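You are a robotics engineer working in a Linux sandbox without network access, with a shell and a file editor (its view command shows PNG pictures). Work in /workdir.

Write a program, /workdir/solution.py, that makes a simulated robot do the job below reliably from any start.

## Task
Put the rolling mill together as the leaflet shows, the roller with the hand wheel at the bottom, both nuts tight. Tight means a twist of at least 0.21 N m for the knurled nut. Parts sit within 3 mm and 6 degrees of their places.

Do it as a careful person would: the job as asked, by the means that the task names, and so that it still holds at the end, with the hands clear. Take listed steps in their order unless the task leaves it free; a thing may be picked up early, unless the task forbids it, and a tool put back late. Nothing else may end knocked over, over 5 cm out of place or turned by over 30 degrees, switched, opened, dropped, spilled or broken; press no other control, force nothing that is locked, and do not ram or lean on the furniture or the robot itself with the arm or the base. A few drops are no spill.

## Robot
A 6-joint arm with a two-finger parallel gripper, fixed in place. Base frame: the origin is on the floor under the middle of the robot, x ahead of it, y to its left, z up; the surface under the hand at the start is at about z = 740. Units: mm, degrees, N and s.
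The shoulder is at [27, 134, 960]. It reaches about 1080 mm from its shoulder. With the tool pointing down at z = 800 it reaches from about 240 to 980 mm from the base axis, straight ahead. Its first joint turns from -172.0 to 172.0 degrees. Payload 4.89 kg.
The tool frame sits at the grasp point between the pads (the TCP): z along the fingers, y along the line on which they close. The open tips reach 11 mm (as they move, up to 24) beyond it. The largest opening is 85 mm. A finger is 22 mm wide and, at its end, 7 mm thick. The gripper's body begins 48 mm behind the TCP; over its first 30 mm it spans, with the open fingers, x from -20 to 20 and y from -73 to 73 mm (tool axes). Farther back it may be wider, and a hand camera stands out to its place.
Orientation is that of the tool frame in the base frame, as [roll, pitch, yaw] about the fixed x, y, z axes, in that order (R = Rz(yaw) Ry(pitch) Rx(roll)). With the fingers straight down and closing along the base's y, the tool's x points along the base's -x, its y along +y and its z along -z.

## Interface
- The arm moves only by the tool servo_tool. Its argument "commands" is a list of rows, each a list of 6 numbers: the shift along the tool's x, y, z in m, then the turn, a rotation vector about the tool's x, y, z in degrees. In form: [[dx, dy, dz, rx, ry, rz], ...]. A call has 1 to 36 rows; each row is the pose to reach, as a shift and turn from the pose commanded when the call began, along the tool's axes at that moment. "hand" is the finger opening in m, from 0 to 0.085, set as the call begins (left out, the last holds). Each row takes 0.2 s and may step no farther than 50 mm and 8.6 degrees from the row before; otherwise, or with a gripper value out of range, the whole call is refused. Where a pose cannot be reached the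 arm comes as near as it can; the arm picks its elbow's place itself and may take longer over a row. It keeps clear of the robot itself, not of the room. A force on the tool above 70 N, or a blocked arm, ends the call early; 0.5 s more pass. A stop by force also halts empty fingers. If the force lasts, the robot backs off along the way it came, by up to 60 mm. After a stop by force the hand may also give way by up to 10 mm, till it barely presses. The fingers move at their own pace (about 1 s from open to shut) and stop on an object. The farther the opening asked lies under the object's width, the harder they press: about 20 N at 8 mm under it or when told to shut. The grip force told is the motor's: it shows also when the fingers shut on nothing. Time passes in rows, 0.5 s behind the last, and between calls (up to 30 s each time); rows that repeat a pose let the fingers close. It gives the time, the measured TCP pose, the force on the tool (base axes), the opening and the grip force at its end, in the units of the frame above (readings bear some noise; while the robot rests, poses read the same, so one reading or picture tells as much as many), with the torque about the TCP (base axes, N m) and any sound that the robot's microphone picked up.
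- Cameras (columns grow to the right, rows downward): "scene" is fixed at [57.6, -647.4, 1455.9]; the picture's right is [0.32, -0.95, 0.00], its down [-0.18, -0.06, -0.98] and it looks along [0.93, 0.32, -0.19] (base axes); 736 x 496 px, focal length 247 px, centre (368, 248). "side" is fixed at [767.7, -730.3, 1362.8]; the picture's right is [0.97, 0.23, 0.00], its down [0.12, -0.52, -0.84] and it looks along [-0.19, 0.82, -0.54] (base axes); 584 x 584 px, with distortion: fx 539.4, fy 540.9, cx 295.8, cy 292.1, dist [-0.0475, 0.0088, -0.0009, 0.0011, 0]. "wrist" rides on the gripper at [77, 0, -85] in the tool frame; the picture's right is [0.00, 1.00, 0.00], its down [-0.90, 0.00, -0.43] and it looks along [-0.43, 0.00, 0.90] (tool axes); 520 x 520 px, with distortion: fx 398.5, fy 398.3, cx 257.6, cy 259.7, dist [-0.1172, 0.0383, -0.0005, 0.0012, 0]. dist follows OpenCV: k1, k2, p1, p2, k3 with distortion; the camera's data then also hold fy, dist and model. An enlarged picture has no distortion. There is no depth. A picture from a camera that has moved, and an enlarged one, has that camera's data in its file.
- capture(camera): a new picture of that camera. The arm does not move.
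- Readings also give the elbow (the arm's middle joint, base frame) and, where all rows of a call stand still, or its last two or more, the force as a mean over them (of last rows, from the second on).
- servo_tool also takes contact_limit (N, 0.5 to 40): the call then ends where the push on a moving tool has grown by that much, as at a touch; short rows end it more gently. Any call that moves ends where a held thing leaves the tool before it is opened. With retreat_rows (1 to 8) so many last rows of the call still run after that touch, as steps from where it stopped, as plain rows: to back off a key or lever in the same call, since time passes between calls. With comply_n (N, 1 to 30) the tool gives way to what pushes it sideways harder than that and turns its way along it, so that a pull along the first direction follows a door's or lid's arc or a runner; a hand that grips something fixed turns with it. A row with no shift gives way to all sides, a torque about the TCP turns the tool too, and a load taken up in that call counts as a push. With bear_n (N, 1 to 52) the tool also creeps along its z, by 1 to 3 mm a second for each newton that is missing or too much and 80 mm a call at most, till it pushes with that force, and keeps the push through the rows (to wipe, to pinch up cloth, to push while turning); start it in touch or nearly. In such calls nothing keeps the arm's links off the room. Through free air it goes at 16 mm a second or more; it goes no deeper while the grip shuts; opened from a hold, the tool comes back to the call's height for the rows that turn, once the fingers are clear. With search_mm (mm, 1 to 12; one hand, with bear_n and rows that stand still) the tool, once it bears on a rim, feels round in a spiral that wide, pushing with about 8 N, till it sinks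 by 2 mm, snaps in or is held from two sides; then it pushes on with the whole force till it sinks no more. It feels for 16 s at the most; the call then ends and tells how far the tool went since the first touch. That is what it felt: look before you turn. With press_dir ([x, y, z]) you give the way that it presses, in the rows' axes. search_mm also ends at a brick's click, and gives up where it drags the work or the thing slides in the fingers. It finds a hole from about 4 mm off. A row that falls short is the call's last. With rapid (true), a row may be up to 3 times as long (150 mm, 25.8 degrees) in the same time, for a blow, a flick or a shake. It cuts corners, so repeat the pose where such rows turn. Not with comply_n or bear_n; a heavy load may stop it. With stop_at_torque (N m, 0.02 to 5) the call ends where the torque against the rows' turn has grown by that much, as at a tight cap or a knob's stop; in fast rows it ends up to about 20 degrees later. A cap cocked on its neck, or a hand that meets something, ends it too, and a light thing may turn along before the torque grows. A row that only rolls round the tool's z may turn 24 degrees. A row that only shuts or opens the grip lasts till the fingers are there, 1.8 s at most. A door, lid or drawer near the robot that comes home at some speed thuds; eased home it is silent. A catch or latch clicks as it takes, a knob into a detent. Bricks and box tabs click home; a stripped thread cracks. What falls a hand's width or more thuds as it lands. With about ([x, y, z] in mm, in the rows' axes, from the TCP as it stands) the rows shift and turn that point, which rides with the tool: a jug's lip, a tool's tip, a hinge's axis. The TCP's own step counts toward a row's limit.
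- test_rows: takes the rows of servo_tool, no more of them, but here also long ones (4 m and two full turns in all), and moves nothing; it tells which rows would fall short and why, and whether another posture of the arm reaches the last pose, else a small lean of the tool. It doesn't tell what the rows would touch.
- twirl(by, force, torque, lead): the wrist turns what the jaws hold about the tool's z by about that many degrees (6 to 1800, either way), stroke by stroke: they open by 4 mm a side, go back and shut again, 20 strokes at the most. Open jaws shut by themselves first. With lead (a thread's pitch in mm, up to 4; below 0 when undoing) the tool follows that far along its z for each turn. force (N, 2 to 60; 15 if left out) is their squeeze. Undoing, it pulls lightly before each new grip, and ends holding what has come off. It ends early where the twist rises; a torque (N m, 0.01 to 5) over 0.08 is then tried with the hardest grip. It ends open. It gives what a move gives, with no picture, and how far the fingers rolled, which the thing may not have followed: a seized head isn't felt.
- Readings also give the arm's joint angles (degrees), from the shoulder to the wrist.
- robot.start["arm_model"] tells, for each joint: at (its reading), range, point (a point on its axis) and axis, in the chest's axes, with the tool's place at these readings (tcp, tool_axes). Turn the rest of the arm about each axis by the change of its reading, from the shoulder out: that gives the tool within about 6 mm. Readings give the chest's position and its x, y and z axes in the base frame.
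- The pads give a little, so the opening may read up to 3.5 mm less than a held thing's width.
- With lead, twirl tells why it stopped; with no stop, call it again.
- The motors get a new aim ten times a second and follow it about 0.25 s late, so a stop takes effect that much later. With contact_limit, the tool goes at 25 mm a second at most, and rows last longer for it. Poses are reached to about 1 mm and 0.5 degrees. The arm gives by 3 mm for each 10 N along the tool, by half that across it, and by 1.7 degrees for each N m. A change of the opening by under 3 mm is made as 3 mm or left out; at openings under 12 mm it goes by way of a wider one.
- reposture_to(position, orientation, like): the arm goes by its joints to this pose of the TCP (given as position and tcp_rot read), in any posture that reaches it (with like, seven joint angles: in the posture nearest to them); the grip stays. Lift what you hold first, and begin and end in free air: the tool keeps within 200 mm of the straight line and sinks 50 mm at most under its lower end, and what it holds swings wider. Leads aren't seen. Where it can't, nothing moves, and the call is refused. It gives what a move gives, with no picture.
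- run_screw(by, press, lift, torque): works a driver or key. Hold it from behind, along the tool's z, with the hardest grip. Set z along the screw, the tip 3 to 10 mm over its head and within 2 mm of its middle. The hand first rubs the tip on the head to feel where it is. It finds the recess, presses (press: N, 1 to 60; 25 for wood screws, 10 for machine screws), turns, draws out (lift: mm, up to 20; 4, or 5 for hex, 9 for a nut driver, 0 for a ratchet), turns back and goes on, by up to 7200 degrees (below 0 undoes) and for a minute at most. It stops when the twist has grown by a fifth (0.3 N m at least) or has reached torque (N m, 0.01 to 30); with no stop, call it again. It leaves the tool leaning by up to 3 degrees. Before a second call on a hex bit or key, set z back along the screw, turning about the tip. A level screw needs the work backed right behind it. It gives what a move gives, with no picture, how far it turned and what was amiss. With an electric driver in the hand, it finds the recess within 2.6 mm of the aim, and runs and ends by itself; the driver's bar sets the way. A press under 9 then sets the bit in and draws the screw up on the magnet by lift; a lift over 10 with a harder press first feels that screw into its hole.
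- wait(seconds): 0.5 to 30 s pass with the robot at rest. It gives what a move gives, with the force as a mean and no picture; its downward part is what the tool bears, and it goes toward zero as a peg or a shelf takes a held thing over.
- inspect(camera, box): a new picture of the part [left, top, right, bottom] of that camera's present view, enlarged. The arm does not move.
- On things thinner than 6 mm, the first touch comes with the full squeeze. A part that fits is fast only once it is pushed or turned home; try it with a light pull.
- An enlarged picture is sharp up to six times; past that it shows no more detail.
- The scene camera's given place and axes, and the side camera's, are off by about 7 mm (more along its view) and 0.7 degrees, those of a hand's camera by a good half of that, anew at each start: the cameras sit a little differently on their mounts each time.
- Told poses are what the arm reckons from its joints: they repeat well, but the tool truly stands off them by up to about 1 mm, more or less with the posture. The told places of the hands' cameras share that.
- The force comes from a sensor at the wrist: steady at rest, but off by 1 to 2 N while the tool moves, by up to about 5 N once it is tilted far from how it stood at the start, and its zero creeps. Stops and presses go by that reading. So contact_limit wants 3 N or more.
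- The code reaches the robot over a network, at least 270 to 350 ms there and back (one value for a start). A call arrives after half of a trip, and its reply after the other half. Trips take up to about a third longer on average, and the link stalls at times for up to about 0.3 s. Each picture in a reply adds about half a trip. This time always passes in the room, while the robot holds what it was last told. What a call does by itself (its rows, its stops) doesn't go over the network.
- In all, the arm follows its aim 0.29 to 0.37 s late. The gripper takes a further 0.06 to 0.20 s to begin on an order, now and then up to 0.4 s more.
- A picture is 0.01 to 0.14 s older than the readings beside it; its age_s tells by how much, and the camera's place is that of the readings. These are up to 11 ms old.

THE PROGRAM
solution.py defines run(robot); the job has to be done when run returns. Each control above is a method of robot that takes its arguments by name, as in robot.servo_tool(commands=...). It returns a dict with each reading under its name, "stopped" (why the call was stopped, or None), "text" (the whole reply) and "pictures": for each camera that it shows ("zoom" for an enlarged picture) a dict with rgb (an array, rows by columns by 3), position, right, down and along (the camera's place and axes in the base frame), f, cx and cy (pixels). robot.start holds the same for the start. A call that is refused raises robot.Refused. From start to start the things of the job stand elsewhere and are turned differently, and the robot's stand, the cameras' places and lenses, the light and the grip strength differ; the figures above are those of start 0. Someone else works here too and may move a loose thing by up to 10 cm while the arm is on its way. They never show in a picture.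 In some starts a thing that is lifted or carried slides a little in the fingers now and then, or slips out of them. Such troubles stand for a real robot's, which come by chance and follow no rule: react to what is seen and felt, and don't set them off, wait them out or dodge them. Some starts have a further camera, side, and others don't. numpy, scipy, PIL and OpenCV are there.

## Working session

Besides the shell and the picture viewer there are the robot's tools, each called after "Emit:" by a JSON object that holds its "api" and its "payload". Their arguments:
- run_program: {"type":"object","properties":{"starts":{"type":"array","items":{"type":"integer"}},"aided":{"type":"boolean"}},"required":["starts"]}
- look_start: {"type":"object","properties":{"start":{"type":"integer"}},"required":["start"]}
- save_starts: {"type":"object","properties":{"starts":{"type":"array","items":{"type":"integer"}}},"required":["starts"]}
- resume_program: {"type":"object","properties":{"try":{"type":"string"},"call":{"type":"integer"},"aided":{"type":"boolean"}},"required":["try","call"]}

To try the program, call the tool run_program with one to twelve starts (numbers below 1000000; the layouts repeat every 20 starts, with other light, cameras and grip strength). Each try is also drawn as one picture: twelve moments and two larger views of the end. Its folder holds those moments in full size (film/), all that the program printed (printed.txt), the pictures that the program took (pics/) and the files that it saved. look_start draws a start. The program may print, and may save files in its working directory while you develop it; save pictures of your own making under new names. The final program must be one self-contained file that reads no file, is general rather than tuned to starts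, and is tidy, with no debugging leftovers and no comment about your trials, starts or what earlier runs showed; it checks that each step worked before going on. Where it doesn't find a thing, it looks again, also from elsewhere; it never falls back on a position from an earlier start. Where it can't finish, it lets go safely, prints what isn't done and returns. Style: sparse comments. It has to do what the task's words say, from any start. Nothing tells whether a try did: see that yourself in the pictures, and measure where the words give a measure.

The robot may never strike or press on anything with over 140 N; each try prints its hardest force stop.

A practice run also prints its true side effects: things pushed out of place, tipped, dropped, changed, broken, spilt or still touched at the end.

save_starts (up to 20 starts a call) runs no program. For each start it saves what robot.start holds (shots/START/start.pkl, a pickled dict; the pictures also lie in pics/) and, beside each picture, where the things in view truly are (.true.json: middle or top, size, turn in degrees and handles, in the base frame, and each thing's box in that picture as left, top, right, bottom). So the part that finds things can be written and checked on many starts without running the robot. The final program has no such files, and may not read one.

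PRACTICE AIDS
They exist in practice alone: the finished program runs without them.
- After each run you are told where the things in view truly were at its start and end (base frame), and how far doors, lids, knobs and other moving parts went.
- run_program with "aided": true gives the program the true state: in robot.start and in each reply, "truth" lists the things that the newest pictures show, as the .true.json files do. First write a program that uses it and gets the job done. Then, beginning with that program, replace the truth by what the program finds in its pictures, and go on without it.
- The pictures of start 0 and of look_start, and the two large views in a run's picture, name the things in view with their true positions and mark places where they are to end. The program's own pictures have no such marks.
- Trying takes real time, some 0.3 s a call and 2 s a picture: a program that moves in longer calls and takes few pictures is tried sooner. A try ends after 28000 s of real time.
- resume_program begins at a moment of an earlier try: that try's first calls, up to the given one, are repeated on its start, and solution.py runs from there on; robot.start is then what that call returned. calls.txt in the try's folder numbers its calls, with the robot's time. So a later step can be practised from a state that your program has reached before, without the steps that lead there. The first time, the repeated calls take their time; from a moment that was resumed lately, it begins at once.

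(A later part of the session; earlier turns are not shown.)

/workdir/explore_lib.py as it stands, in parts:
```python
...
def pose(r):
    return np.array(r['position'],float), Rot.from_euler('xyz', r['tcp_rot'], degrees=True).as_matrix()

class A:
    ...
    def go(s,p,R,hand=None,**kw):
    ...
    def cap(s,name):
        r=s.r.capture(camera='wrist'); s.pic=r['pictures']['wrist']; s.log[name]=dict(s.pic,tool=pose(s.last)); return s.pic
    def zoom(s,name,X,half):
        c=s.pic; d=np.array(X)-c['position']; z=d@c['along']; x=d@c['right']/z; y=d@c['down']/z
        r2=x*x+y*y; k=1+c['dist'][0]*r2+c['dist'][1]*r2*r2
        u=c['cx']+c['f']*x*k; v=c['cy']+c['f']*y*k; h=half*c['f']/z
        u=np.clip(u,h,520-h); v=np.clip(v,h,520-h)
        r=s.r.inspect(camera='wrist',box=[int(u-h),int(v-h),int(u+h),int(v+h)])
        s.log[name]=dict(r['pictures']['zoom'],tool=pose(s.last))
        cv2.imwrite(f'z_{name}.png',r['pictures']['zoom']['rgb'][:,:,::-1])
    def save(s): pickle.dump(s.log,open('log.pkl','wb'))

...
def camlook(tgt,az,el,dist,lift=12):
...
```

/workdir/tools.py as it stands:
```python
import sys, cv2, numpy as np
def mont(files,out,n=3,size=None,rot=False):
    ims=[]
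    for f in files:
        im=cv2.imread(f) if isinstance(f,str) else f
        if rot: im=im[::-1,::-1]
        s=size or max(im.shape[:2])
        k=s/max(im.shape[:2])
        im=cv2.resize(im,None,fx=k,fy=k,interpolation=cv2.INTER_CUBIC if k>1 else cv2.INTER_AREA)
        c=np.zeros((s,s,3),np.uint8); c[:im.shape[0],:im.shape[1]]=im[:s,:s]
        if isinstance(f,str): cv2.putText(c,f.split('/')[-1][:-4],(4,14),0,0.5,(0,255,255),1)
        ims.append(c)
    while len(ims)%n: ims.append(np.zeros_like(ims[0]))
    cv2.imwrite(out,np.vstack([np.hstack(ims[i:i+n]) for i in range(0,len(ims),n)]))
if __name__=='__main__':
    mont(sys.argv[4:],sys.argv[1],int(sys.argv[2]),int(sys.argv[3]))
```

View /workdir/tmp/m.png

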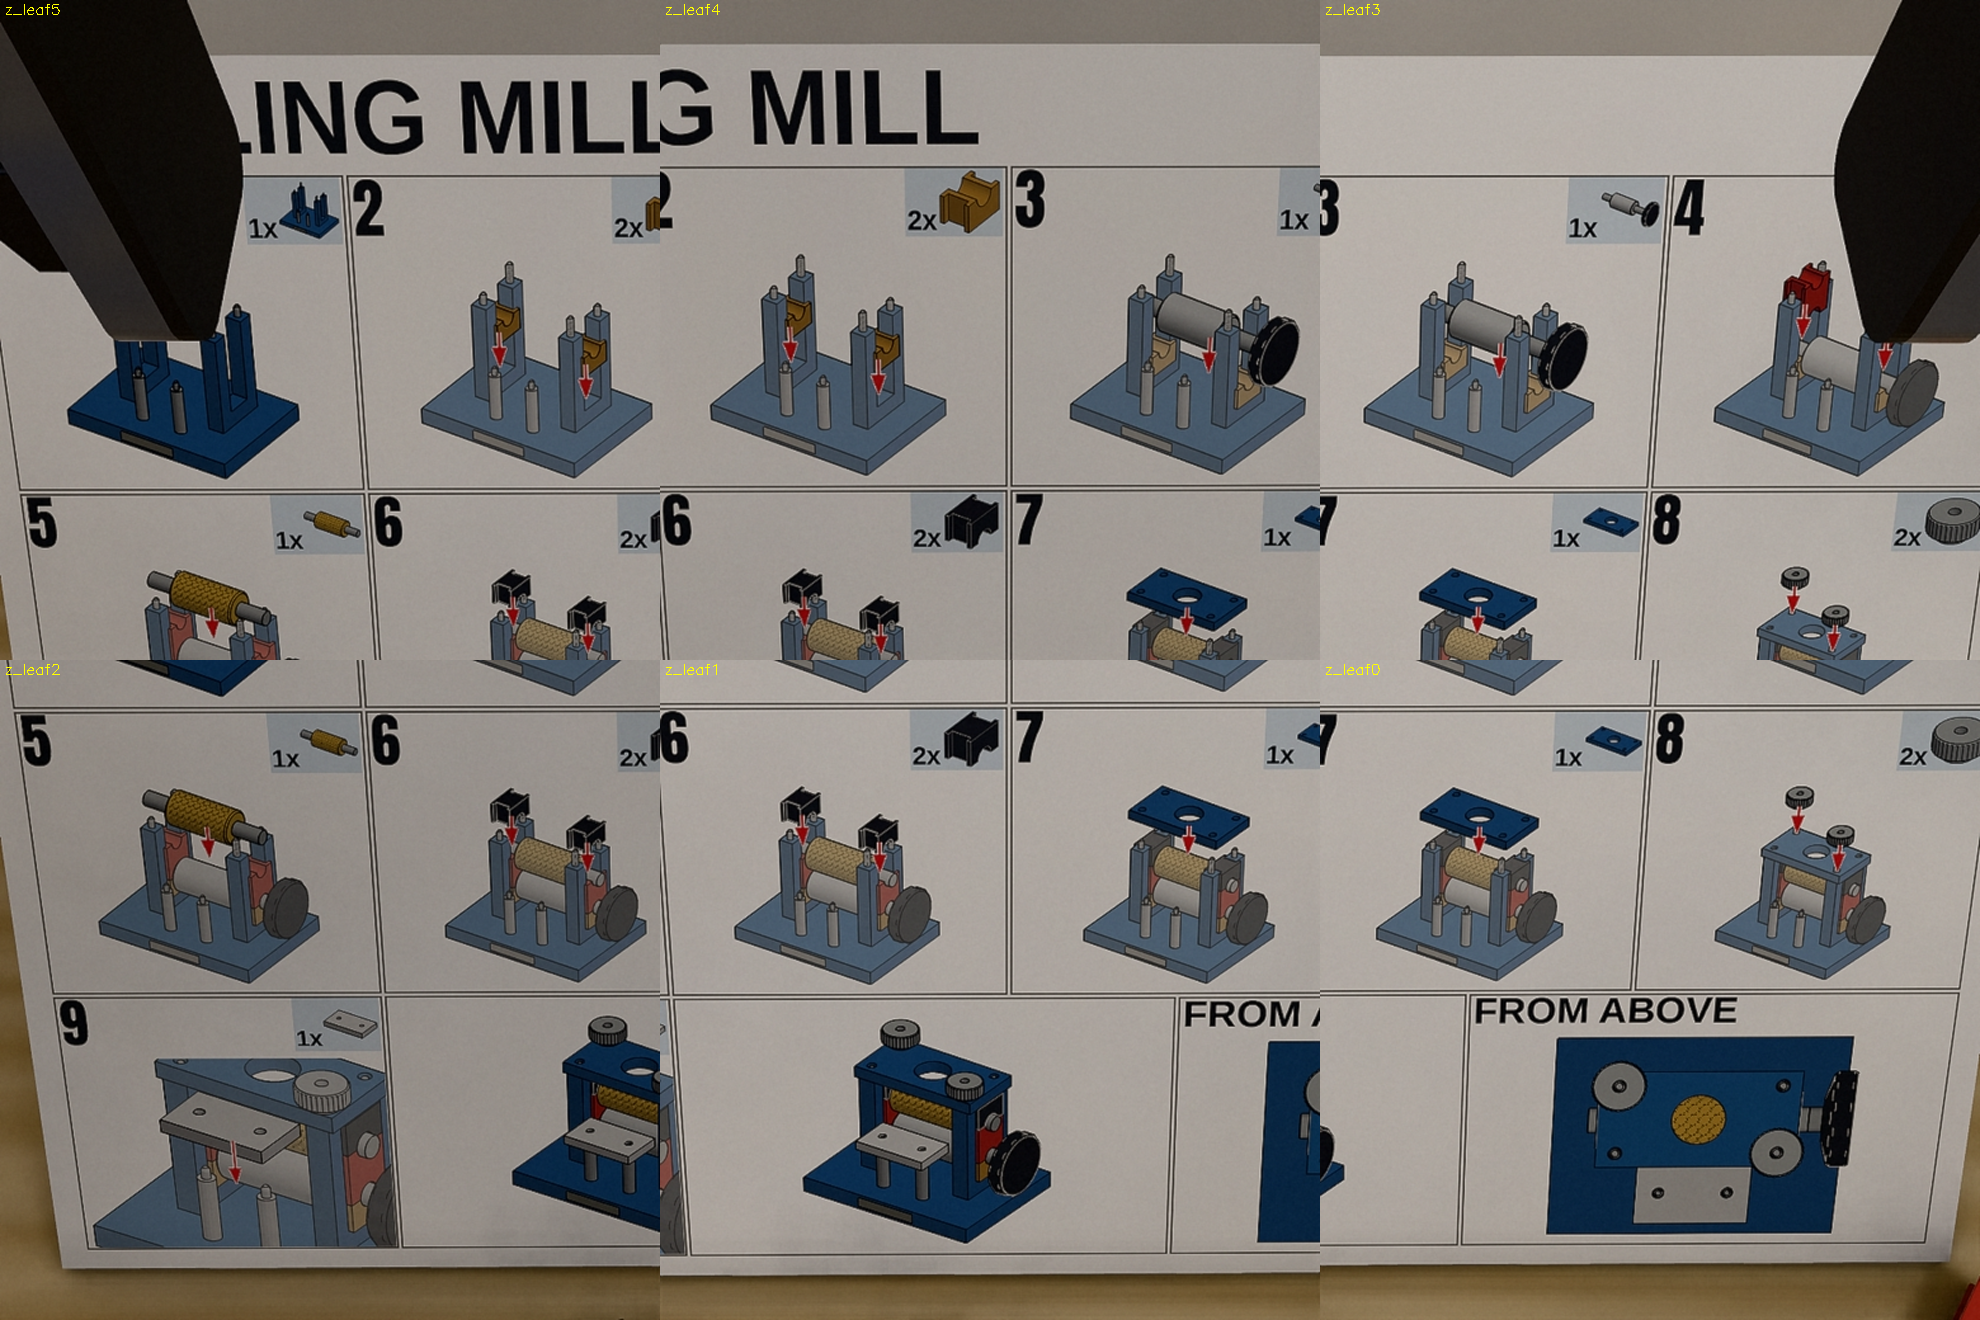

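View /workdir/tmp/m2.png

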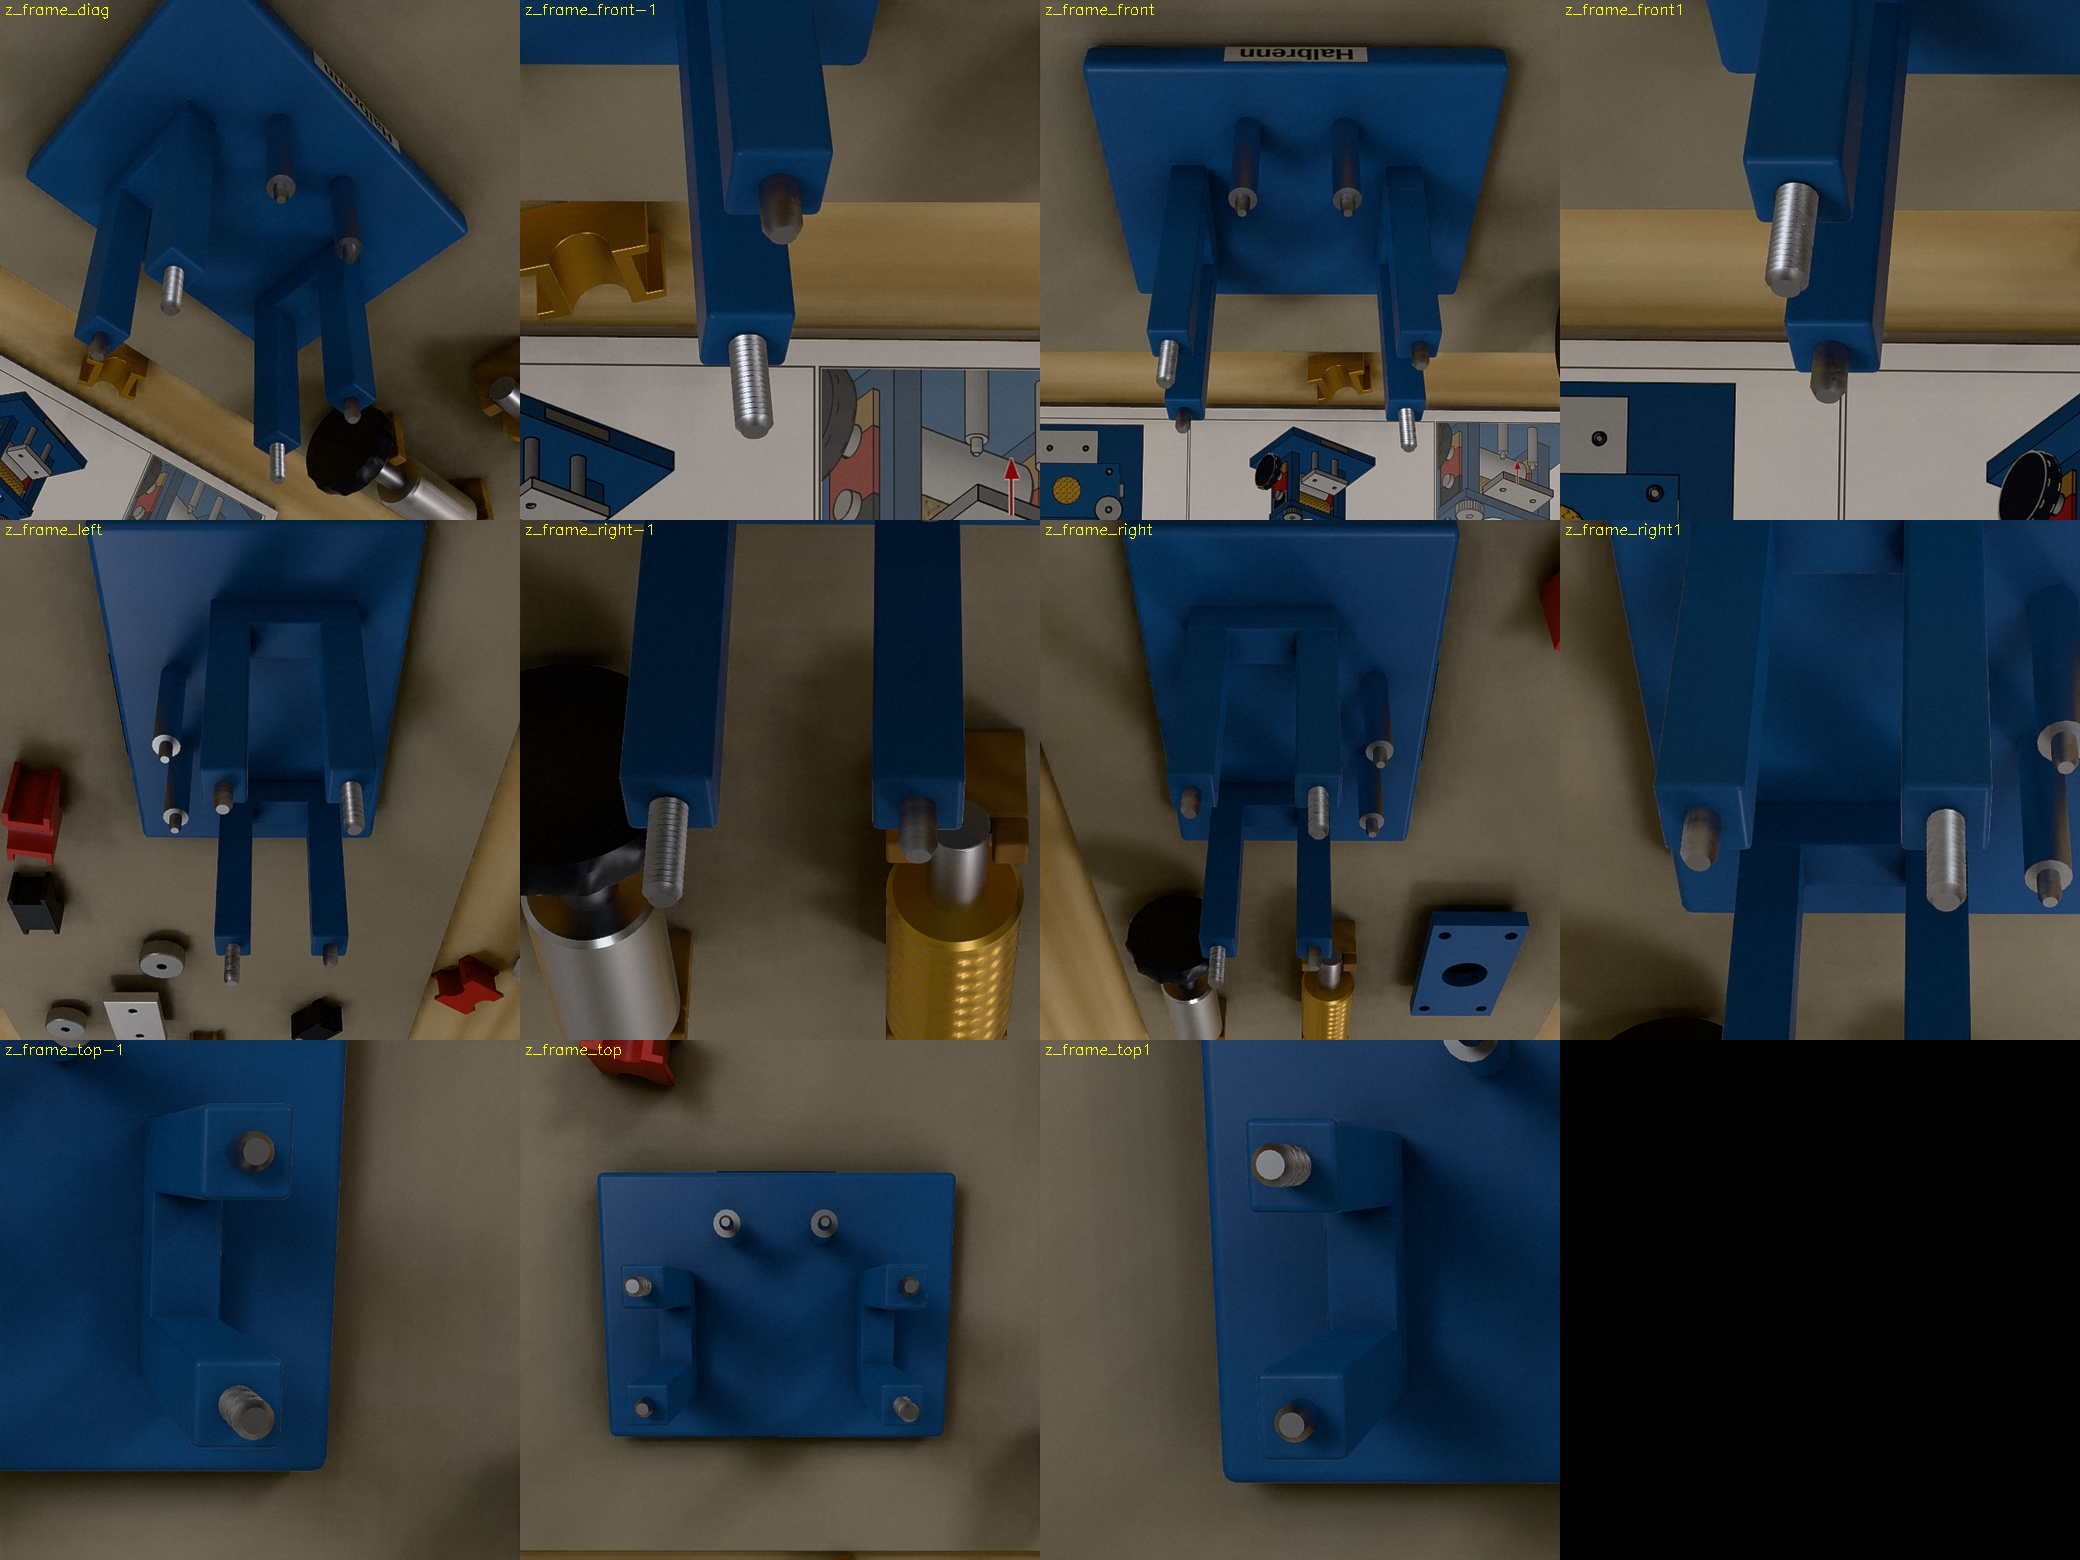

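```bash
cd /workdir; cat explore_lib.py > solution.py; cat >> solution.py <<'EOF'
def run(robot):
    a=A(robot)
    T={'sad':([797,-110,758],50,24),'spr':([565,32,765],-146,28),'prs':([606,-36,759],46,24),'nut':([692,-31,756],45,22),'feed':([723,-98,760],45,42),
       'sprL':([864,81,750],45,28),'yoke':([390,206,762],45,65),'pat':([436,281,775],45,70),'plain':([505,333,775],45,85)}
    for nm,(X,yaw,half) in T.items():
        views=[('top',45,88),('a',45,45),('b',-45,45)]
        if nm=='spr': views=[('top',34,88),('a',34,40),('b',-56,40)]
        if nm=='sprL': views=[('top',45,80),('a',20,50),('b',70,50)]
        if nm in('plain','pat','yoke'): views=[('top',45,80),('a',45,42),('b',100,55)]
        for vn,az,el in views:
            p,R=camlook(X,az,el,250 if half<50 else 290,14)
            a.go(np.array([a.p[0],a.p[1],max(a.p[2],1000)]),a.R)
            a.go(np.array([p[0],p[1],max(p[2],1000)]),R)
            a.go(p,R); a.cap('w_'+nm+vn); a.zoom(nm+'_'+vn,X,half)
    a.save()
EOF
```

```text
(no output)
```

Emit:
{"api": "run_program", "payload": {"starts": [1]}}

```text
start 1: the program ran to its end; ended at 211 s after 135 calls; force stops 0; side effects: none; picture: runs/004_start1/film.png
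truly, at the start (base frame, mm): bronze saddle middle [797.0, -110.0, 758.0], turned 50.0 degrees; bronze saddle middle [677.0, 258.0, 749.0], turned 63.0 degrees; spring block middle [565.0, 32.0, 765.0], turned -146.0 degrees; spring block middle [864.0, 81.0, 750.0], turned -174.0 degrees; pressure block middle [606.0, -36.0, 759.0], turned 46.0 degrees; pressure block middle [820.0, -17.0, 759.0], turned -173.0 degrees; plain roller middle [505.0, 333.0, 780.0], turned -136.0 degrees; pattern roller middle [436.0, 281.0, 780.0], turned -135.0 degrees; mill yoke middle [390.0, 206.0, 764.0], turned -45.0 degrees; feed table middle [723.0, -98.0, 763.0], turned -45.0 degrees; knurled nut middle [692.0, -31.0, 756.0], turned -8.0 degrees; knurled nut middle [695.0, -145.0, 756.0], turned -85.0 degrees; mill frame middle [599.0, 146.0, 808.0], turned -45.0 degrees; beige job board middle [574.0, 122.0, 760.0], turned -45.0 degrees; rolling mill leaflet middle [801.0, 324.0, 873.0], turned -46.0 degrees
truly, at the end (base frame, mm): bronze saddle middle [797.0, -110.0, 758.0], turned 50.0 degrees; bronze saddle middle [677.0, 258.0, 749.0], turned 63.0 degrees; spring block middle [565.0, 32.0, 765.0], turned -146.0 degrees; spring block middle [864.0, 81.0, 750.0], turned -174.0 degrees; pressure block middle [606.0, -36.0, 759.0], turned 46.0 degrees; pressure block middle [820.0, -17.0, 759.0], turned -173.0 degrees; plain roller middle [505.0, 333.0, 780.0], turned -136.0 degrees; pattern roller middle [436.0, 281.0, 780.0], turned -135.0 degrees; mill yoke middle [390.0, 206.0, 764.0], turned -45.0 degrees; feed table middle [723.0, -98.0, 763.0], turned -45.0 degrees; knurled nut middle [692.0, -31.0, 756.0], turned -8.0 degrees; knurled nut middle [695.0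, -145.0, 756.0], turned -85.0 degrees; mill frame middle [599.0, 146.0, 808.0], turned -45.0 degrees; beige job board middle [574.0, 122.0, 760.0], turned -45.0 degrees; rolling mill leaflet middle [801.0, 324.0, 873.0], turned -46.0 degrees
6]
go [400.7 145.1 952.3] err [-0.3 -0.4  0.2] [ 0.03 -0.18 -0.18] None [-14.0, -15.6, 0.0, 132.5, 107.2, 68.6, -115.7] [2.0, 0.0, 0.5]
go [ 400.7  145.1 1000. ] err [-0.3 -0.5  0.3] [ 0.03 -0.18 -0.18] None [-14.0, -18.8, 0.0, 127.1, 98.5, 68.6, -115.7] [1.8, -0.9, 0.3]
go [ 453.2  298.2 1000. ] err [-0.5 -0.6  0.2] [-0.07 -0.35  0.11] None [21.8, 1.8, 0.0, 109.2, 110.0, 90.8, -23.3] [-0.4, -0.5, -0.2]
go [453.2 298.2 973.6] err [-0.4 -0.4 -0. ] [-0.14  0.    0.1 ] None [21.7, 3.5, 0.0, 111.5, 113.6, 90.7, -23.4] [0.1, 0.0, 0.3]
go [ 453.2  298.2 1000. ] err [-0.4 -0.7  0.2] [-0.14  0.    0.1 ] None [21.7, 2.1, 0.0, 108.9, 109.5, 90.7, -23.4] [0.1, -0.2, -0.4]
go [ 363.1  208.1 1000. ] err [-0.3 -0.3  0.8] [ 0.13 -0.01  0.16] None [-8.6, -41.1, 0.0, 149.7, 132.2, 61.2, -47.6] [1.3, 0.8, -0.5]
go [363.1 208.1 946.5] err [ 0.1 -0.4  0.1] [0.11 0.11 0.22] None [-8.6, -34.1, 0.0, 156.6, 146.1, 61.3, -47.6] [1.2, 0.7, 0.2]
go [ 363.1  208.1 1000. ] err [-0.2 -0.4  0.5] [0.11 0.11 0.22] None [-8.6, -41.1, 0.0, 149.7, 132.2, 61.3, -47.6] [0.8, 0.1, -0.2]
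go [ 446.7  220.1 1000. ] err [-0.  -0.7  0.8] [0.1  0.02 0.  ] None [-1.4, -8.3, 0.0, 120.8, 107.5, 66.9, -102.5] [2.4, -0.4, 0.4]
go [446.7 220.1 965.3] err [ 0.1 -0.7  0.6] [0.1  0.02 0.  ] None [-1.4, -6.0, 0.0, 124.4, 113.5, 66.9, -102.4] [1.6, -0.5, 0.3]
go [ 446.7  220.1 1000. ] err [-0.2 -0.7  0.7] [0.1  0.02 0.  ] None [-1.4, -8.4, 0.0, 120.8, 107.5, 66.9, -102.4] [1.9, -0.5, 0.7]
go [ 522.2  350.2 1000. ] err [ 0.1 -0.3  0.6] [-0.   -0.14  0.  ] None [24.0, 13.6, 0.0, 95.5, 107.9, 90.6, -21.0] [-0.1, -0.1, -0.2]
go [522.2 350.2 973.6] err [-0.2 -0.3  0.4] [-0.   -0.14  0.  ] None [24.0, 14.8, 0.0, 98.1, 111.6, 90.6, -21.0] [0.4, -0.1, 0.1]
go [ 522.2  350.2 1000. ] err [-0.  -0.3  0.4] [-0.   -0.14  0.  ] None [24.0, 13.5, 0.0, 95.6, 107.9, 90.6, -21.0] [0.3, -0.1, -0.5]
go [ 432.1  260.1 1000. ] err [-0.6 -0.3  0.1] [0.06 0.06 0.06] None [4.9, -17.8, 0.0, 141.8, 153.5, 67.4, -34.1] [1.4, 0.4, -0.2]
go [432.1 260.1 946.5] err [-0.  -0.2  0.4] [0.06 0.06 0.06] None [4.9, -9.7, 0.0, 146.7, 166.4, 67.4, -34.1] [1.4, 0.6, 0.1]
go [ 432.1  260.1 1000. ] err [-0.4 -0.5  0.6] [0.06 0.06 0.06] None [4.9, -17.7, 0.0, 141.7, 153.4, 67.4, -34.1] [1.6, 0.7, -0.4]
go [ 515.7  272.1 1000. ] err [-0.1 -0.2  0.4] [0.08 0.11 0.14] None [5.1, 3.8, 0.0, 110.0, 111.5, 66.5, -95.5] [1.8, -1.4, 0.2]
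go [515.7 272.1 965.3] err [ 0.2 -0.5  0.4] [0.1  0.02 0.1 ] None [5.1, 6.0, 0.0, 113.2, 117.0, 66.5, -95.5] [2.6, -1.0, 0.7]
```

```bash
cd /workdir; P=runs/004_start1; python3 tools.py tmp/m.png 3 520 $P/z_{sad,spr,prs,sprL}_{top,a,b}.png;  python3 tools.py tmp/m2.png 5 416 $P/z_{nut,feed,yoke,pat,plain}_top.png  $P/z_{nut,feed,yoke,pat,plain}_a.png  $P/z_{nut,feed,yoke,pat,plain}_b.png
```

```text
(no output)
```

View /workdir/tmp/m.png

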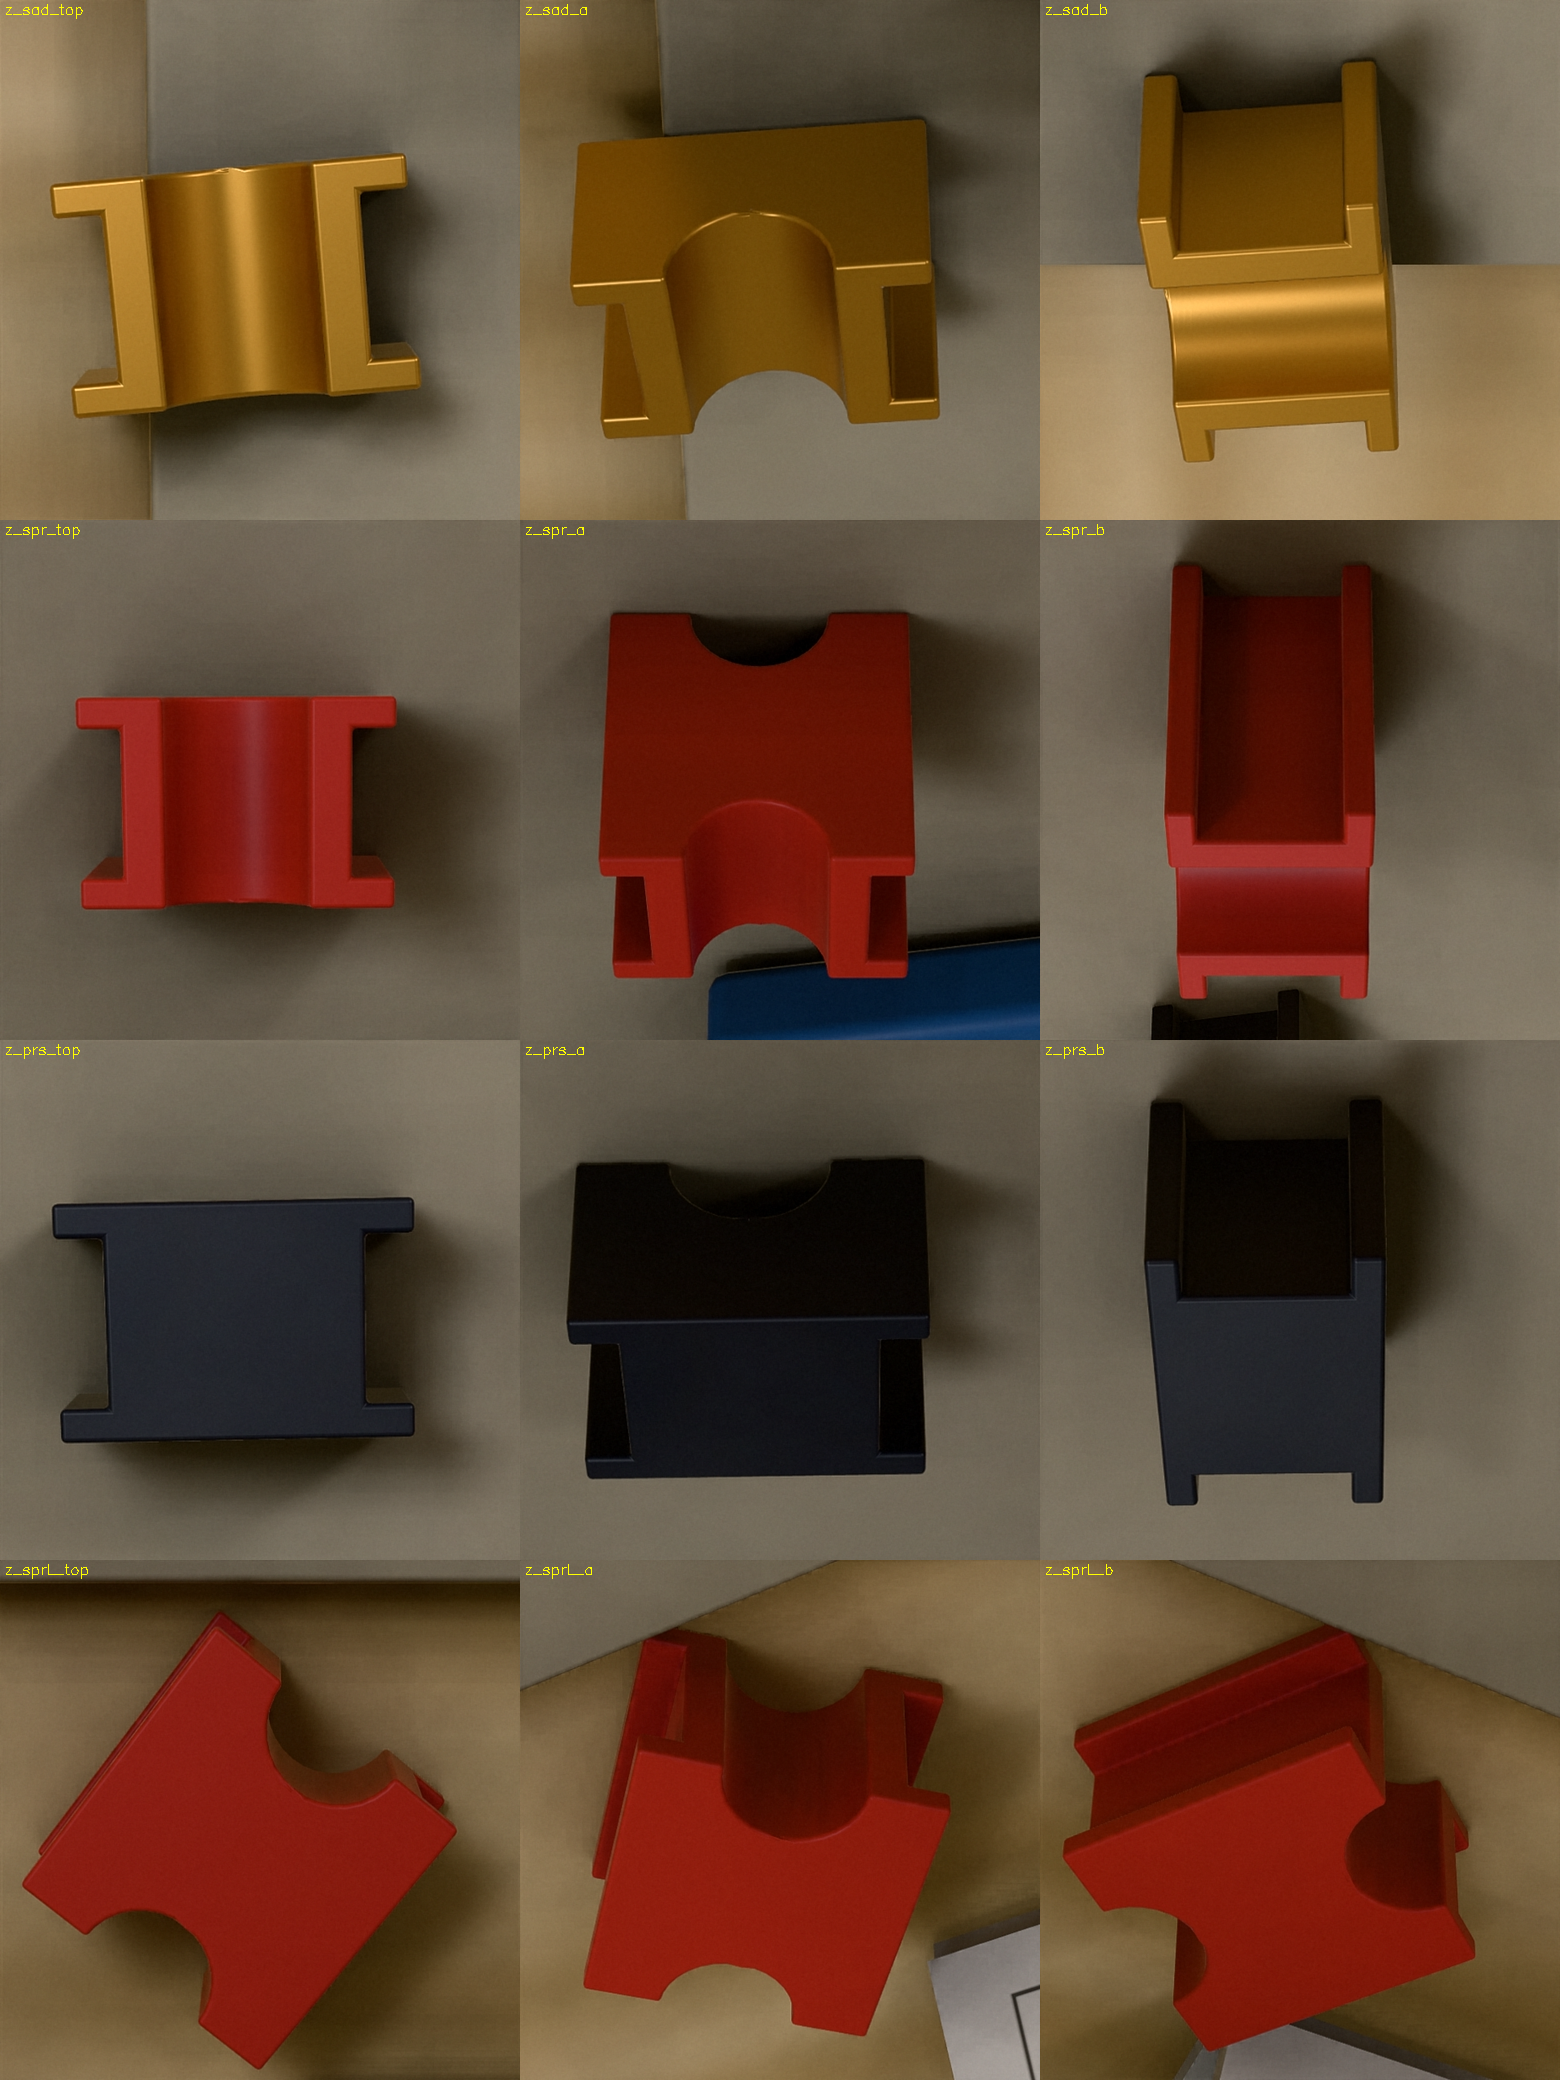

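View /workdir/tmp/m2.png

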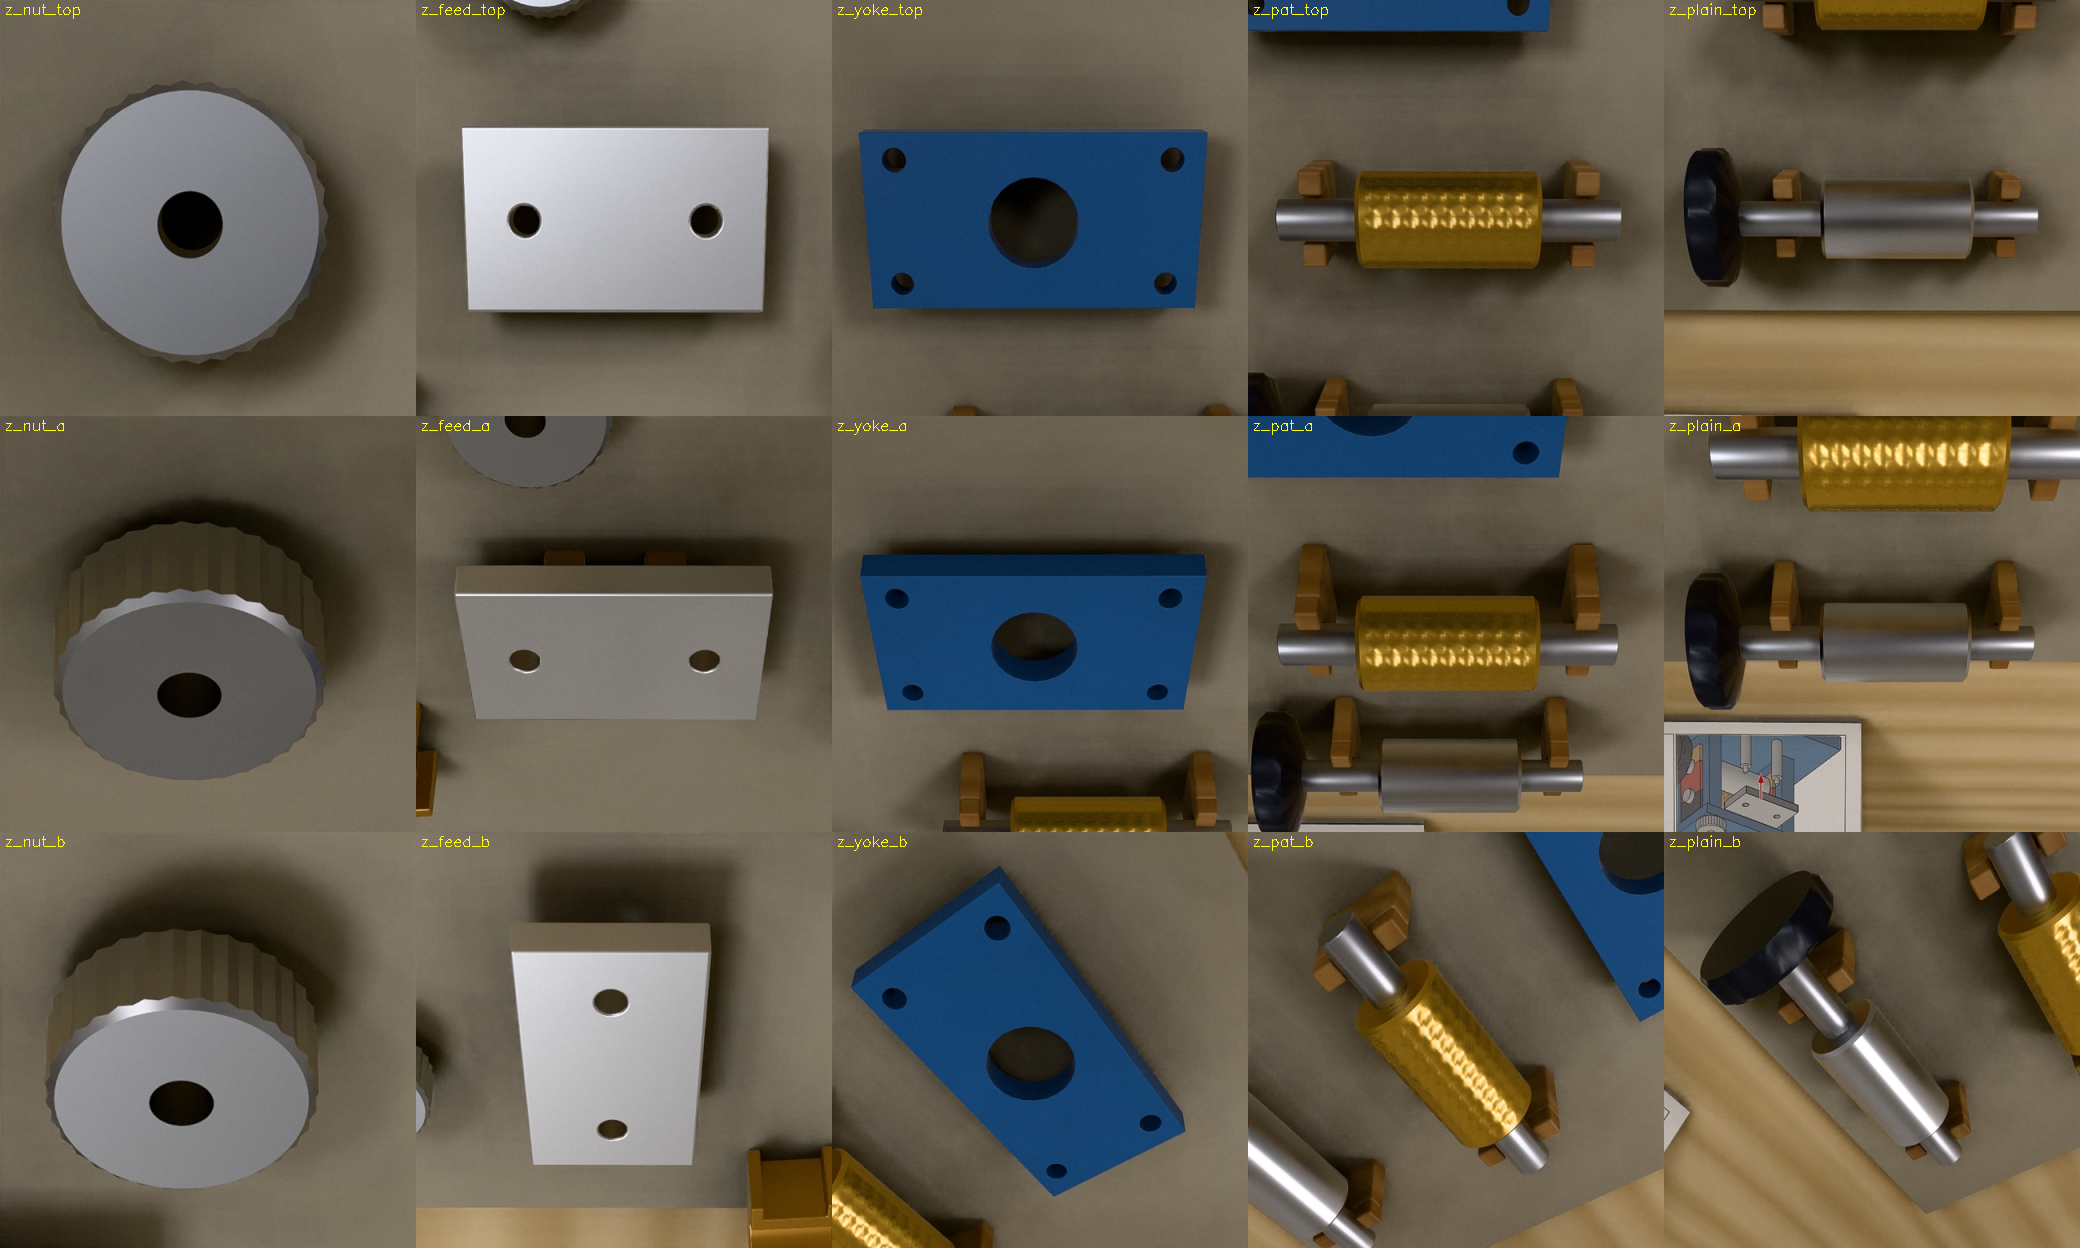

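```bash
cd /workdir; cat > tri.py <<'EOF'
import pickle, numpy as np
from scipy.spatial.transform import Rotation as Rot
np.set_printoptions(precision=2,suppress=True,linewidth=150)
for s in range(0,20,4):
    d=pickle.load(open(f'shots/{s}/start.pkl','rb')); c=d['pictures']['wrist']
    R=np.array(d['arm_model']['tool_axes']); 
    R2=Rot.from_euler('xyz',d['tcp_rot'],degrees=True).as_matrix()
    Rc=np.array([c['right'],c['down'],c['along']]).T
    print(R2.T@(c['position']-np.array(d['position'])), Rot.from_matrix(R2.T@Rc).as_euler('xyz',degrees=True), Rot.from_matrix(R@Rc).as_euler('xyz',degrees=True), c['f'],c['cx'],c['cy'],c['dist'])
L=pickle.load(open('runs/003_start1/log.pkl','rb'))
def ray(c,u,v):
    d=c['right']*(u-c['cx'])/c['f']+c['down']*(v-c['cy'])/c['f']+c['along']; return c['position'],d/np.linalg.norm(d)
def tri(obs):
    A=np.zeros((3,3));b=np.zeros(3)
    for n,u,v in obs:
        o,d=ray(L[n],u,v); M=np.eye(3)-np.outer(d,d); A+=M; b+=M@o
    return np.linalg.solve(A,b)
Rz=Rot.from_euler('z',-45,degrees=True).as_matrix()
def T(a,b): return Rz.T@(tri([('frame_top',a[0]-520,a[1]-1040),('frame_front',b[0]-1040,b[1])])-[599,146,749])
for n,a,b in [('base fr',(598,1173),(1084,68)),('base fl',(956,1173),(1508,68)),('base bl',(945,1437),(1455,293)),('base br',(610,1437),(1137,293)),
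  ('pil r',(725,1222),(1242,212)),('pil l',(825,1222),(1348,212)),('pil r sh',(727,1223),(1243,199)),('stud fr',(632,1286),(1165,385)),('pin fl',(911,1286),(1422,365)),('pin br',(642,1408),(1183,427)),('stud bl',(909,1411),(1409,447)),
  ('post fr o',(622,1265),(1147,332)),('post fr i',(664,1265),(1188,332)),('post fr ib',(665,1307),(1194,358)),('foot fr i',(695,1272),(1206,166)),('sill',(693,1305),(1212,262))]:
    print(n,T(a,b))
EOF
python3 tri.py
```

```text
[ 76.55   0.7  -84.63] [-25.45   0.1   89.98] [-25.46   0.07  89.98] 398.5 257.6 259.7 [-0.12  0.04 -0.    0.    0.  ]
[ 77.   -0.3 -84.6] [-25.47   0.03  90.  ] [-25.47   0.03  90.  ] 398.5 257.6 259.7 [-0.12  0.04 -0.    0.    0.  ]
[ 76.2  -0.3 -84.5] [-25.52   0.01  89.92] [-25.52  -0.    89.93] 398.5 257.6 259.7 [-0.12  0.04 -0.    0.    0.  ]
[ 77.7   0.1 -84.6] [-25.45   0.06  89.94] [-25.46   0.05  89.96] 398.5 257.6 259.7 [-0.12  0.04 -0.    0.    0.  ]
[ 77.35  -0.68 -84.66] [-25.49   0.01  89.92] [-25.48  -0.03  89.95] 398.5 257.6 259.7 [-0.12  0.04 -0.    0.    0.  ]
base fr [ 76.98 -54.83  15.73]
base fl [-73.28 -54.76  15.16]
base bl [-74.36  58.46  12.75]
base br [78.71 58.25 13.22]
pil r [ 20.59 -31.05  63.07]
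pil l [-16.1  -31.03  62.96]
pil r sh [ 20.41 -31.26  56.5 ]
stud fr [ 44.92  -7.73 120.54]
pin fl [-40.62  -7.74 111.87]
pin br [ 45.05  30.7  110.79]
stud bl [-40.16  30.35 119.93]
post fr o [ 51.39 -14.46 103.32]
post fr i [ 37.77 -14.44 103.29]
post fr ib [ 37.59  -1.24 103.55]
foot fr i [ 37.7  -14.57  15.61]
sill [34.19 -1.2  55.69]
```

```bash
cd /workdir; cat > chk.py <<'EOF'
import pickle, numpy as np
from scipy.spatial.transform import Rotation as Rot
np.set_printoptions(precision=2,suppress=True,linewidth=150)
L=pickle.load(open('runs/004_start1/log.pkl','rb'))
for k,c in list(L.items())[::3]:
    p,R=c['tool']; Rc=np.array([c['right'],c['down'],c['along']]).T
    print(k,R.T@(c['position']-p), Rot.from_matrix(R.T@Rc).as_euler('xyz',degrees=True),c['f'],c['cx'],c['cy'])
EOF
python3 chk.py; cat runs/004_start1/calls.txt | head -12; ls -la --time-style=full-iso runs/004_start1 | head -8
```

```text
w_sadtop [ 77.17   0.4  -84.44] [-25.64   0.04  90.06] 398.5 257.6 259.7
sad_a [ 77.01   0.73 -84.67] [-25.62   0.01  90.07] 2556.7 274.0 904.0
w_sprtop [ 77.24   0.55 -84.51] [-25.56   0.07  90.01] 398.5 257.6 259.7
spr_a [ 77.37   0.53 -85.31] [-25.56   0.07  90.07] 2194.9 274.9 810.9
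w_prstop [ 77.57   0.76 -84.56] [-25.59   0.04  89.98] 398.5 257.6 259.7
prs_a [ 77.07   0.37 -84.95] [-25.57   0.01  90.07] 2559.6 267.5 911.2
w_nuttop [ 77.32   0.66 -84.6 ] [-25.61   0.03  90.03] 398.5 257.6 259.7
nut_a [ 77.     0.74 -85.03] [-25.6   -0.01  90.1 ] 2806.3 279.1 962.5
w_feedtop [ 76.98   0.42 -84.55] [-25.56   0.02  90.  ] 398.5 257.6 259.7
feed_a [ 76.92   0.26 -84.98] [-25.56   0.04  90.08] 1467.8 270.3 625.4
w_sprLtop [ 77.41   0.64 -84.7 ] [-25.62   0.07  90.03] 398.5 257.6 259.7
sprL_a [ 77.48   0.51 -84.76] [-25.57   0.08  90.07] 2215.5 275.1 807.3
w_yoketop [ 77.34   0.58 -84.47] [-25.61   0.05  90.01] 398.5 257.6 259.7
yoke_a [ 77.2    0.8  -84.75] [-25.59  -0.07  90.06] 1157.8 267.2 729.1
w_pattop [ 77.2    0.12 -84.58] [-25.58   0.07  90.02] 398.5 257.6 259.7
pat_a [ 77.29   0.49 -84.8 ] [-25.61  -0.02  90.07] 1004.4 264.8 519.0
w_plaintop [ 77.26   0.35 -84.84] [-25.63   0.01  89.97] 398.5 257.6 259.7
plain_a [ 77.05   0.43 -85.13] [-25.6   -0.02  90.  ] 822.5 263.0 477.0
1 1.4 s servo_tool
2 5.0 s servo_tool
3 6.9 s servo_tool
4 7.2 s capture
5 7.7 s inspect
6 9.8 s servo_tool
7 12.4 s servo_tool
8 14.3 s servo_tool
9 14.7 s capture
10 15.2 s inspect
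11 17.3 s servo_tool
12 21.0 s servo_tool
total 52576
drwxr-xr-x 4 agent agent     4096 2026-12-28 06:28:54.224429421 +0000 .
drwxr-xr-x 5 agent agent     4096 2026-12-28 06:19:44.384406230 +0000 ..
-rw-r--r-- 1 agent agent     2769 1970-01-01 00:00:00.000000000 +0000 calls.txt
drwxr-xr-x 2 agent agent     4096 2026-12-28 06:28:54.208429421 +0000 film
-rw-r--r-- 1 agent agent  1564158 1970-01-01 00:00:00.000000000 +0000 film.png
-rw-r--r-- 1 agent agent 43836598 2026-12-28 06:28:34.076428572 +0000 log.pkl
drwxr-xr-x 2 agent agent     4096 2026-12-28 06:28:34.032566277 +0000 pics
```

```bash
cd /workdir; cat explore_lib.py > solution.py; cat >> solution.py <<'EOF'
import time
def zoomcam(robot,c,cam,X,half,name,log):
    d=np.array(X)-c['position']; z=d@c['along']; u=c['cx']+c['f']*(d@c['right'])/z; v=c['cy']+c['f']*(d@c['down'])/z; h=half*c['f']/z
    t=time.time(); r=robot.inspect(camera=cam,box=[int(u-h),int(v-h),int(u+h),int(v+h)]); print('inspect',cam,time.time()-t)
    cv2.imwrite(f'z_{name}.png',r['pictures']['zoom']['rgb'][:,:,::-1]); log[name]=r['pictures']['zoom']
def down(yaw): return Rot.from_euler('xyz',[180,0,180+yaw],degrees=True).as_matrix()
def run(robot):
    a=A(robot); side=robot.start['pictures']['side']
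    al=np.array(side['along']); az=np.degrees(np.arctan2(al[1],al[0])); print(side['position'],az)
    P=np.array([640,-120,960.])
    def rel(tag):
        t=time.time(); r=robot.wait(seconds=0.5); t1=time.time(); p,R=pose(r); 
        c=robot.inspect(camera='wrist',box=[0,0,520,520])['pictures']['zoom']; t2=time.time()
        Rc=np.array([c['right'],c['down'],c['along']]).T
        print(tag,'wait',round(t1-t,2),'insp',round(t2-t1,2),np.round(R.T@(c['position']-p),2),np.round(Rot.from_matrix(R.T@Rc).as_euler('xyz',degrees=True),2),'moved',np.round(p-pose(a.last)[0],2),r['opening'],c['f'],c['cx'],c['cy'])
        a.log['w_'+tag]=dict(c,tool=(p,R),opening=r['opening'])
        return p,R
    for tag,yaw,hand in [('x85',az,85),('x50',az,50),('x21',az,21),('y21',az-90,21),('y85',az-90,85)]:
        t=time.time(); a.go(P,down(yaw),hand=hand); print('move',time.time()-t,a.last['time'])
        robot.wait(seconds=1)
        p,R=rel(tag)
        zoomcam(robot,side,'side',P+[0,0,70],130,'g_'+tag,a.log); a.log['g_'+tag]['tool']=(p,R)
    # pick a nut and show it
    N=np.array([692,-31,756.])
    a.go(N+[0,0,100],down(az-90),hand=45); a.go(N+[0,0,22],down(az-90)); rel('nut0')
    a.go(N+[0,0,22],down(az-90),hand=15); print(robot.wait(seconds=1)['text'])
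    a.go(N+[0,0,150],down(az-90)); rel('nut1')
    a.go(P,down(az)); 
    R=Rot.from_rotvec(-np.array(side['right'])*0.75).as_matrix()@down(az)
    a.go(P,R); p,R=rel('nut2')
    zoomcam(robot,side,'side',P+R[:,2]*15,45,'nut_side',a.log); a.log['nut_side']['tool']=(p,R)
    a.save()
EOF
```

```text
(no output)
```

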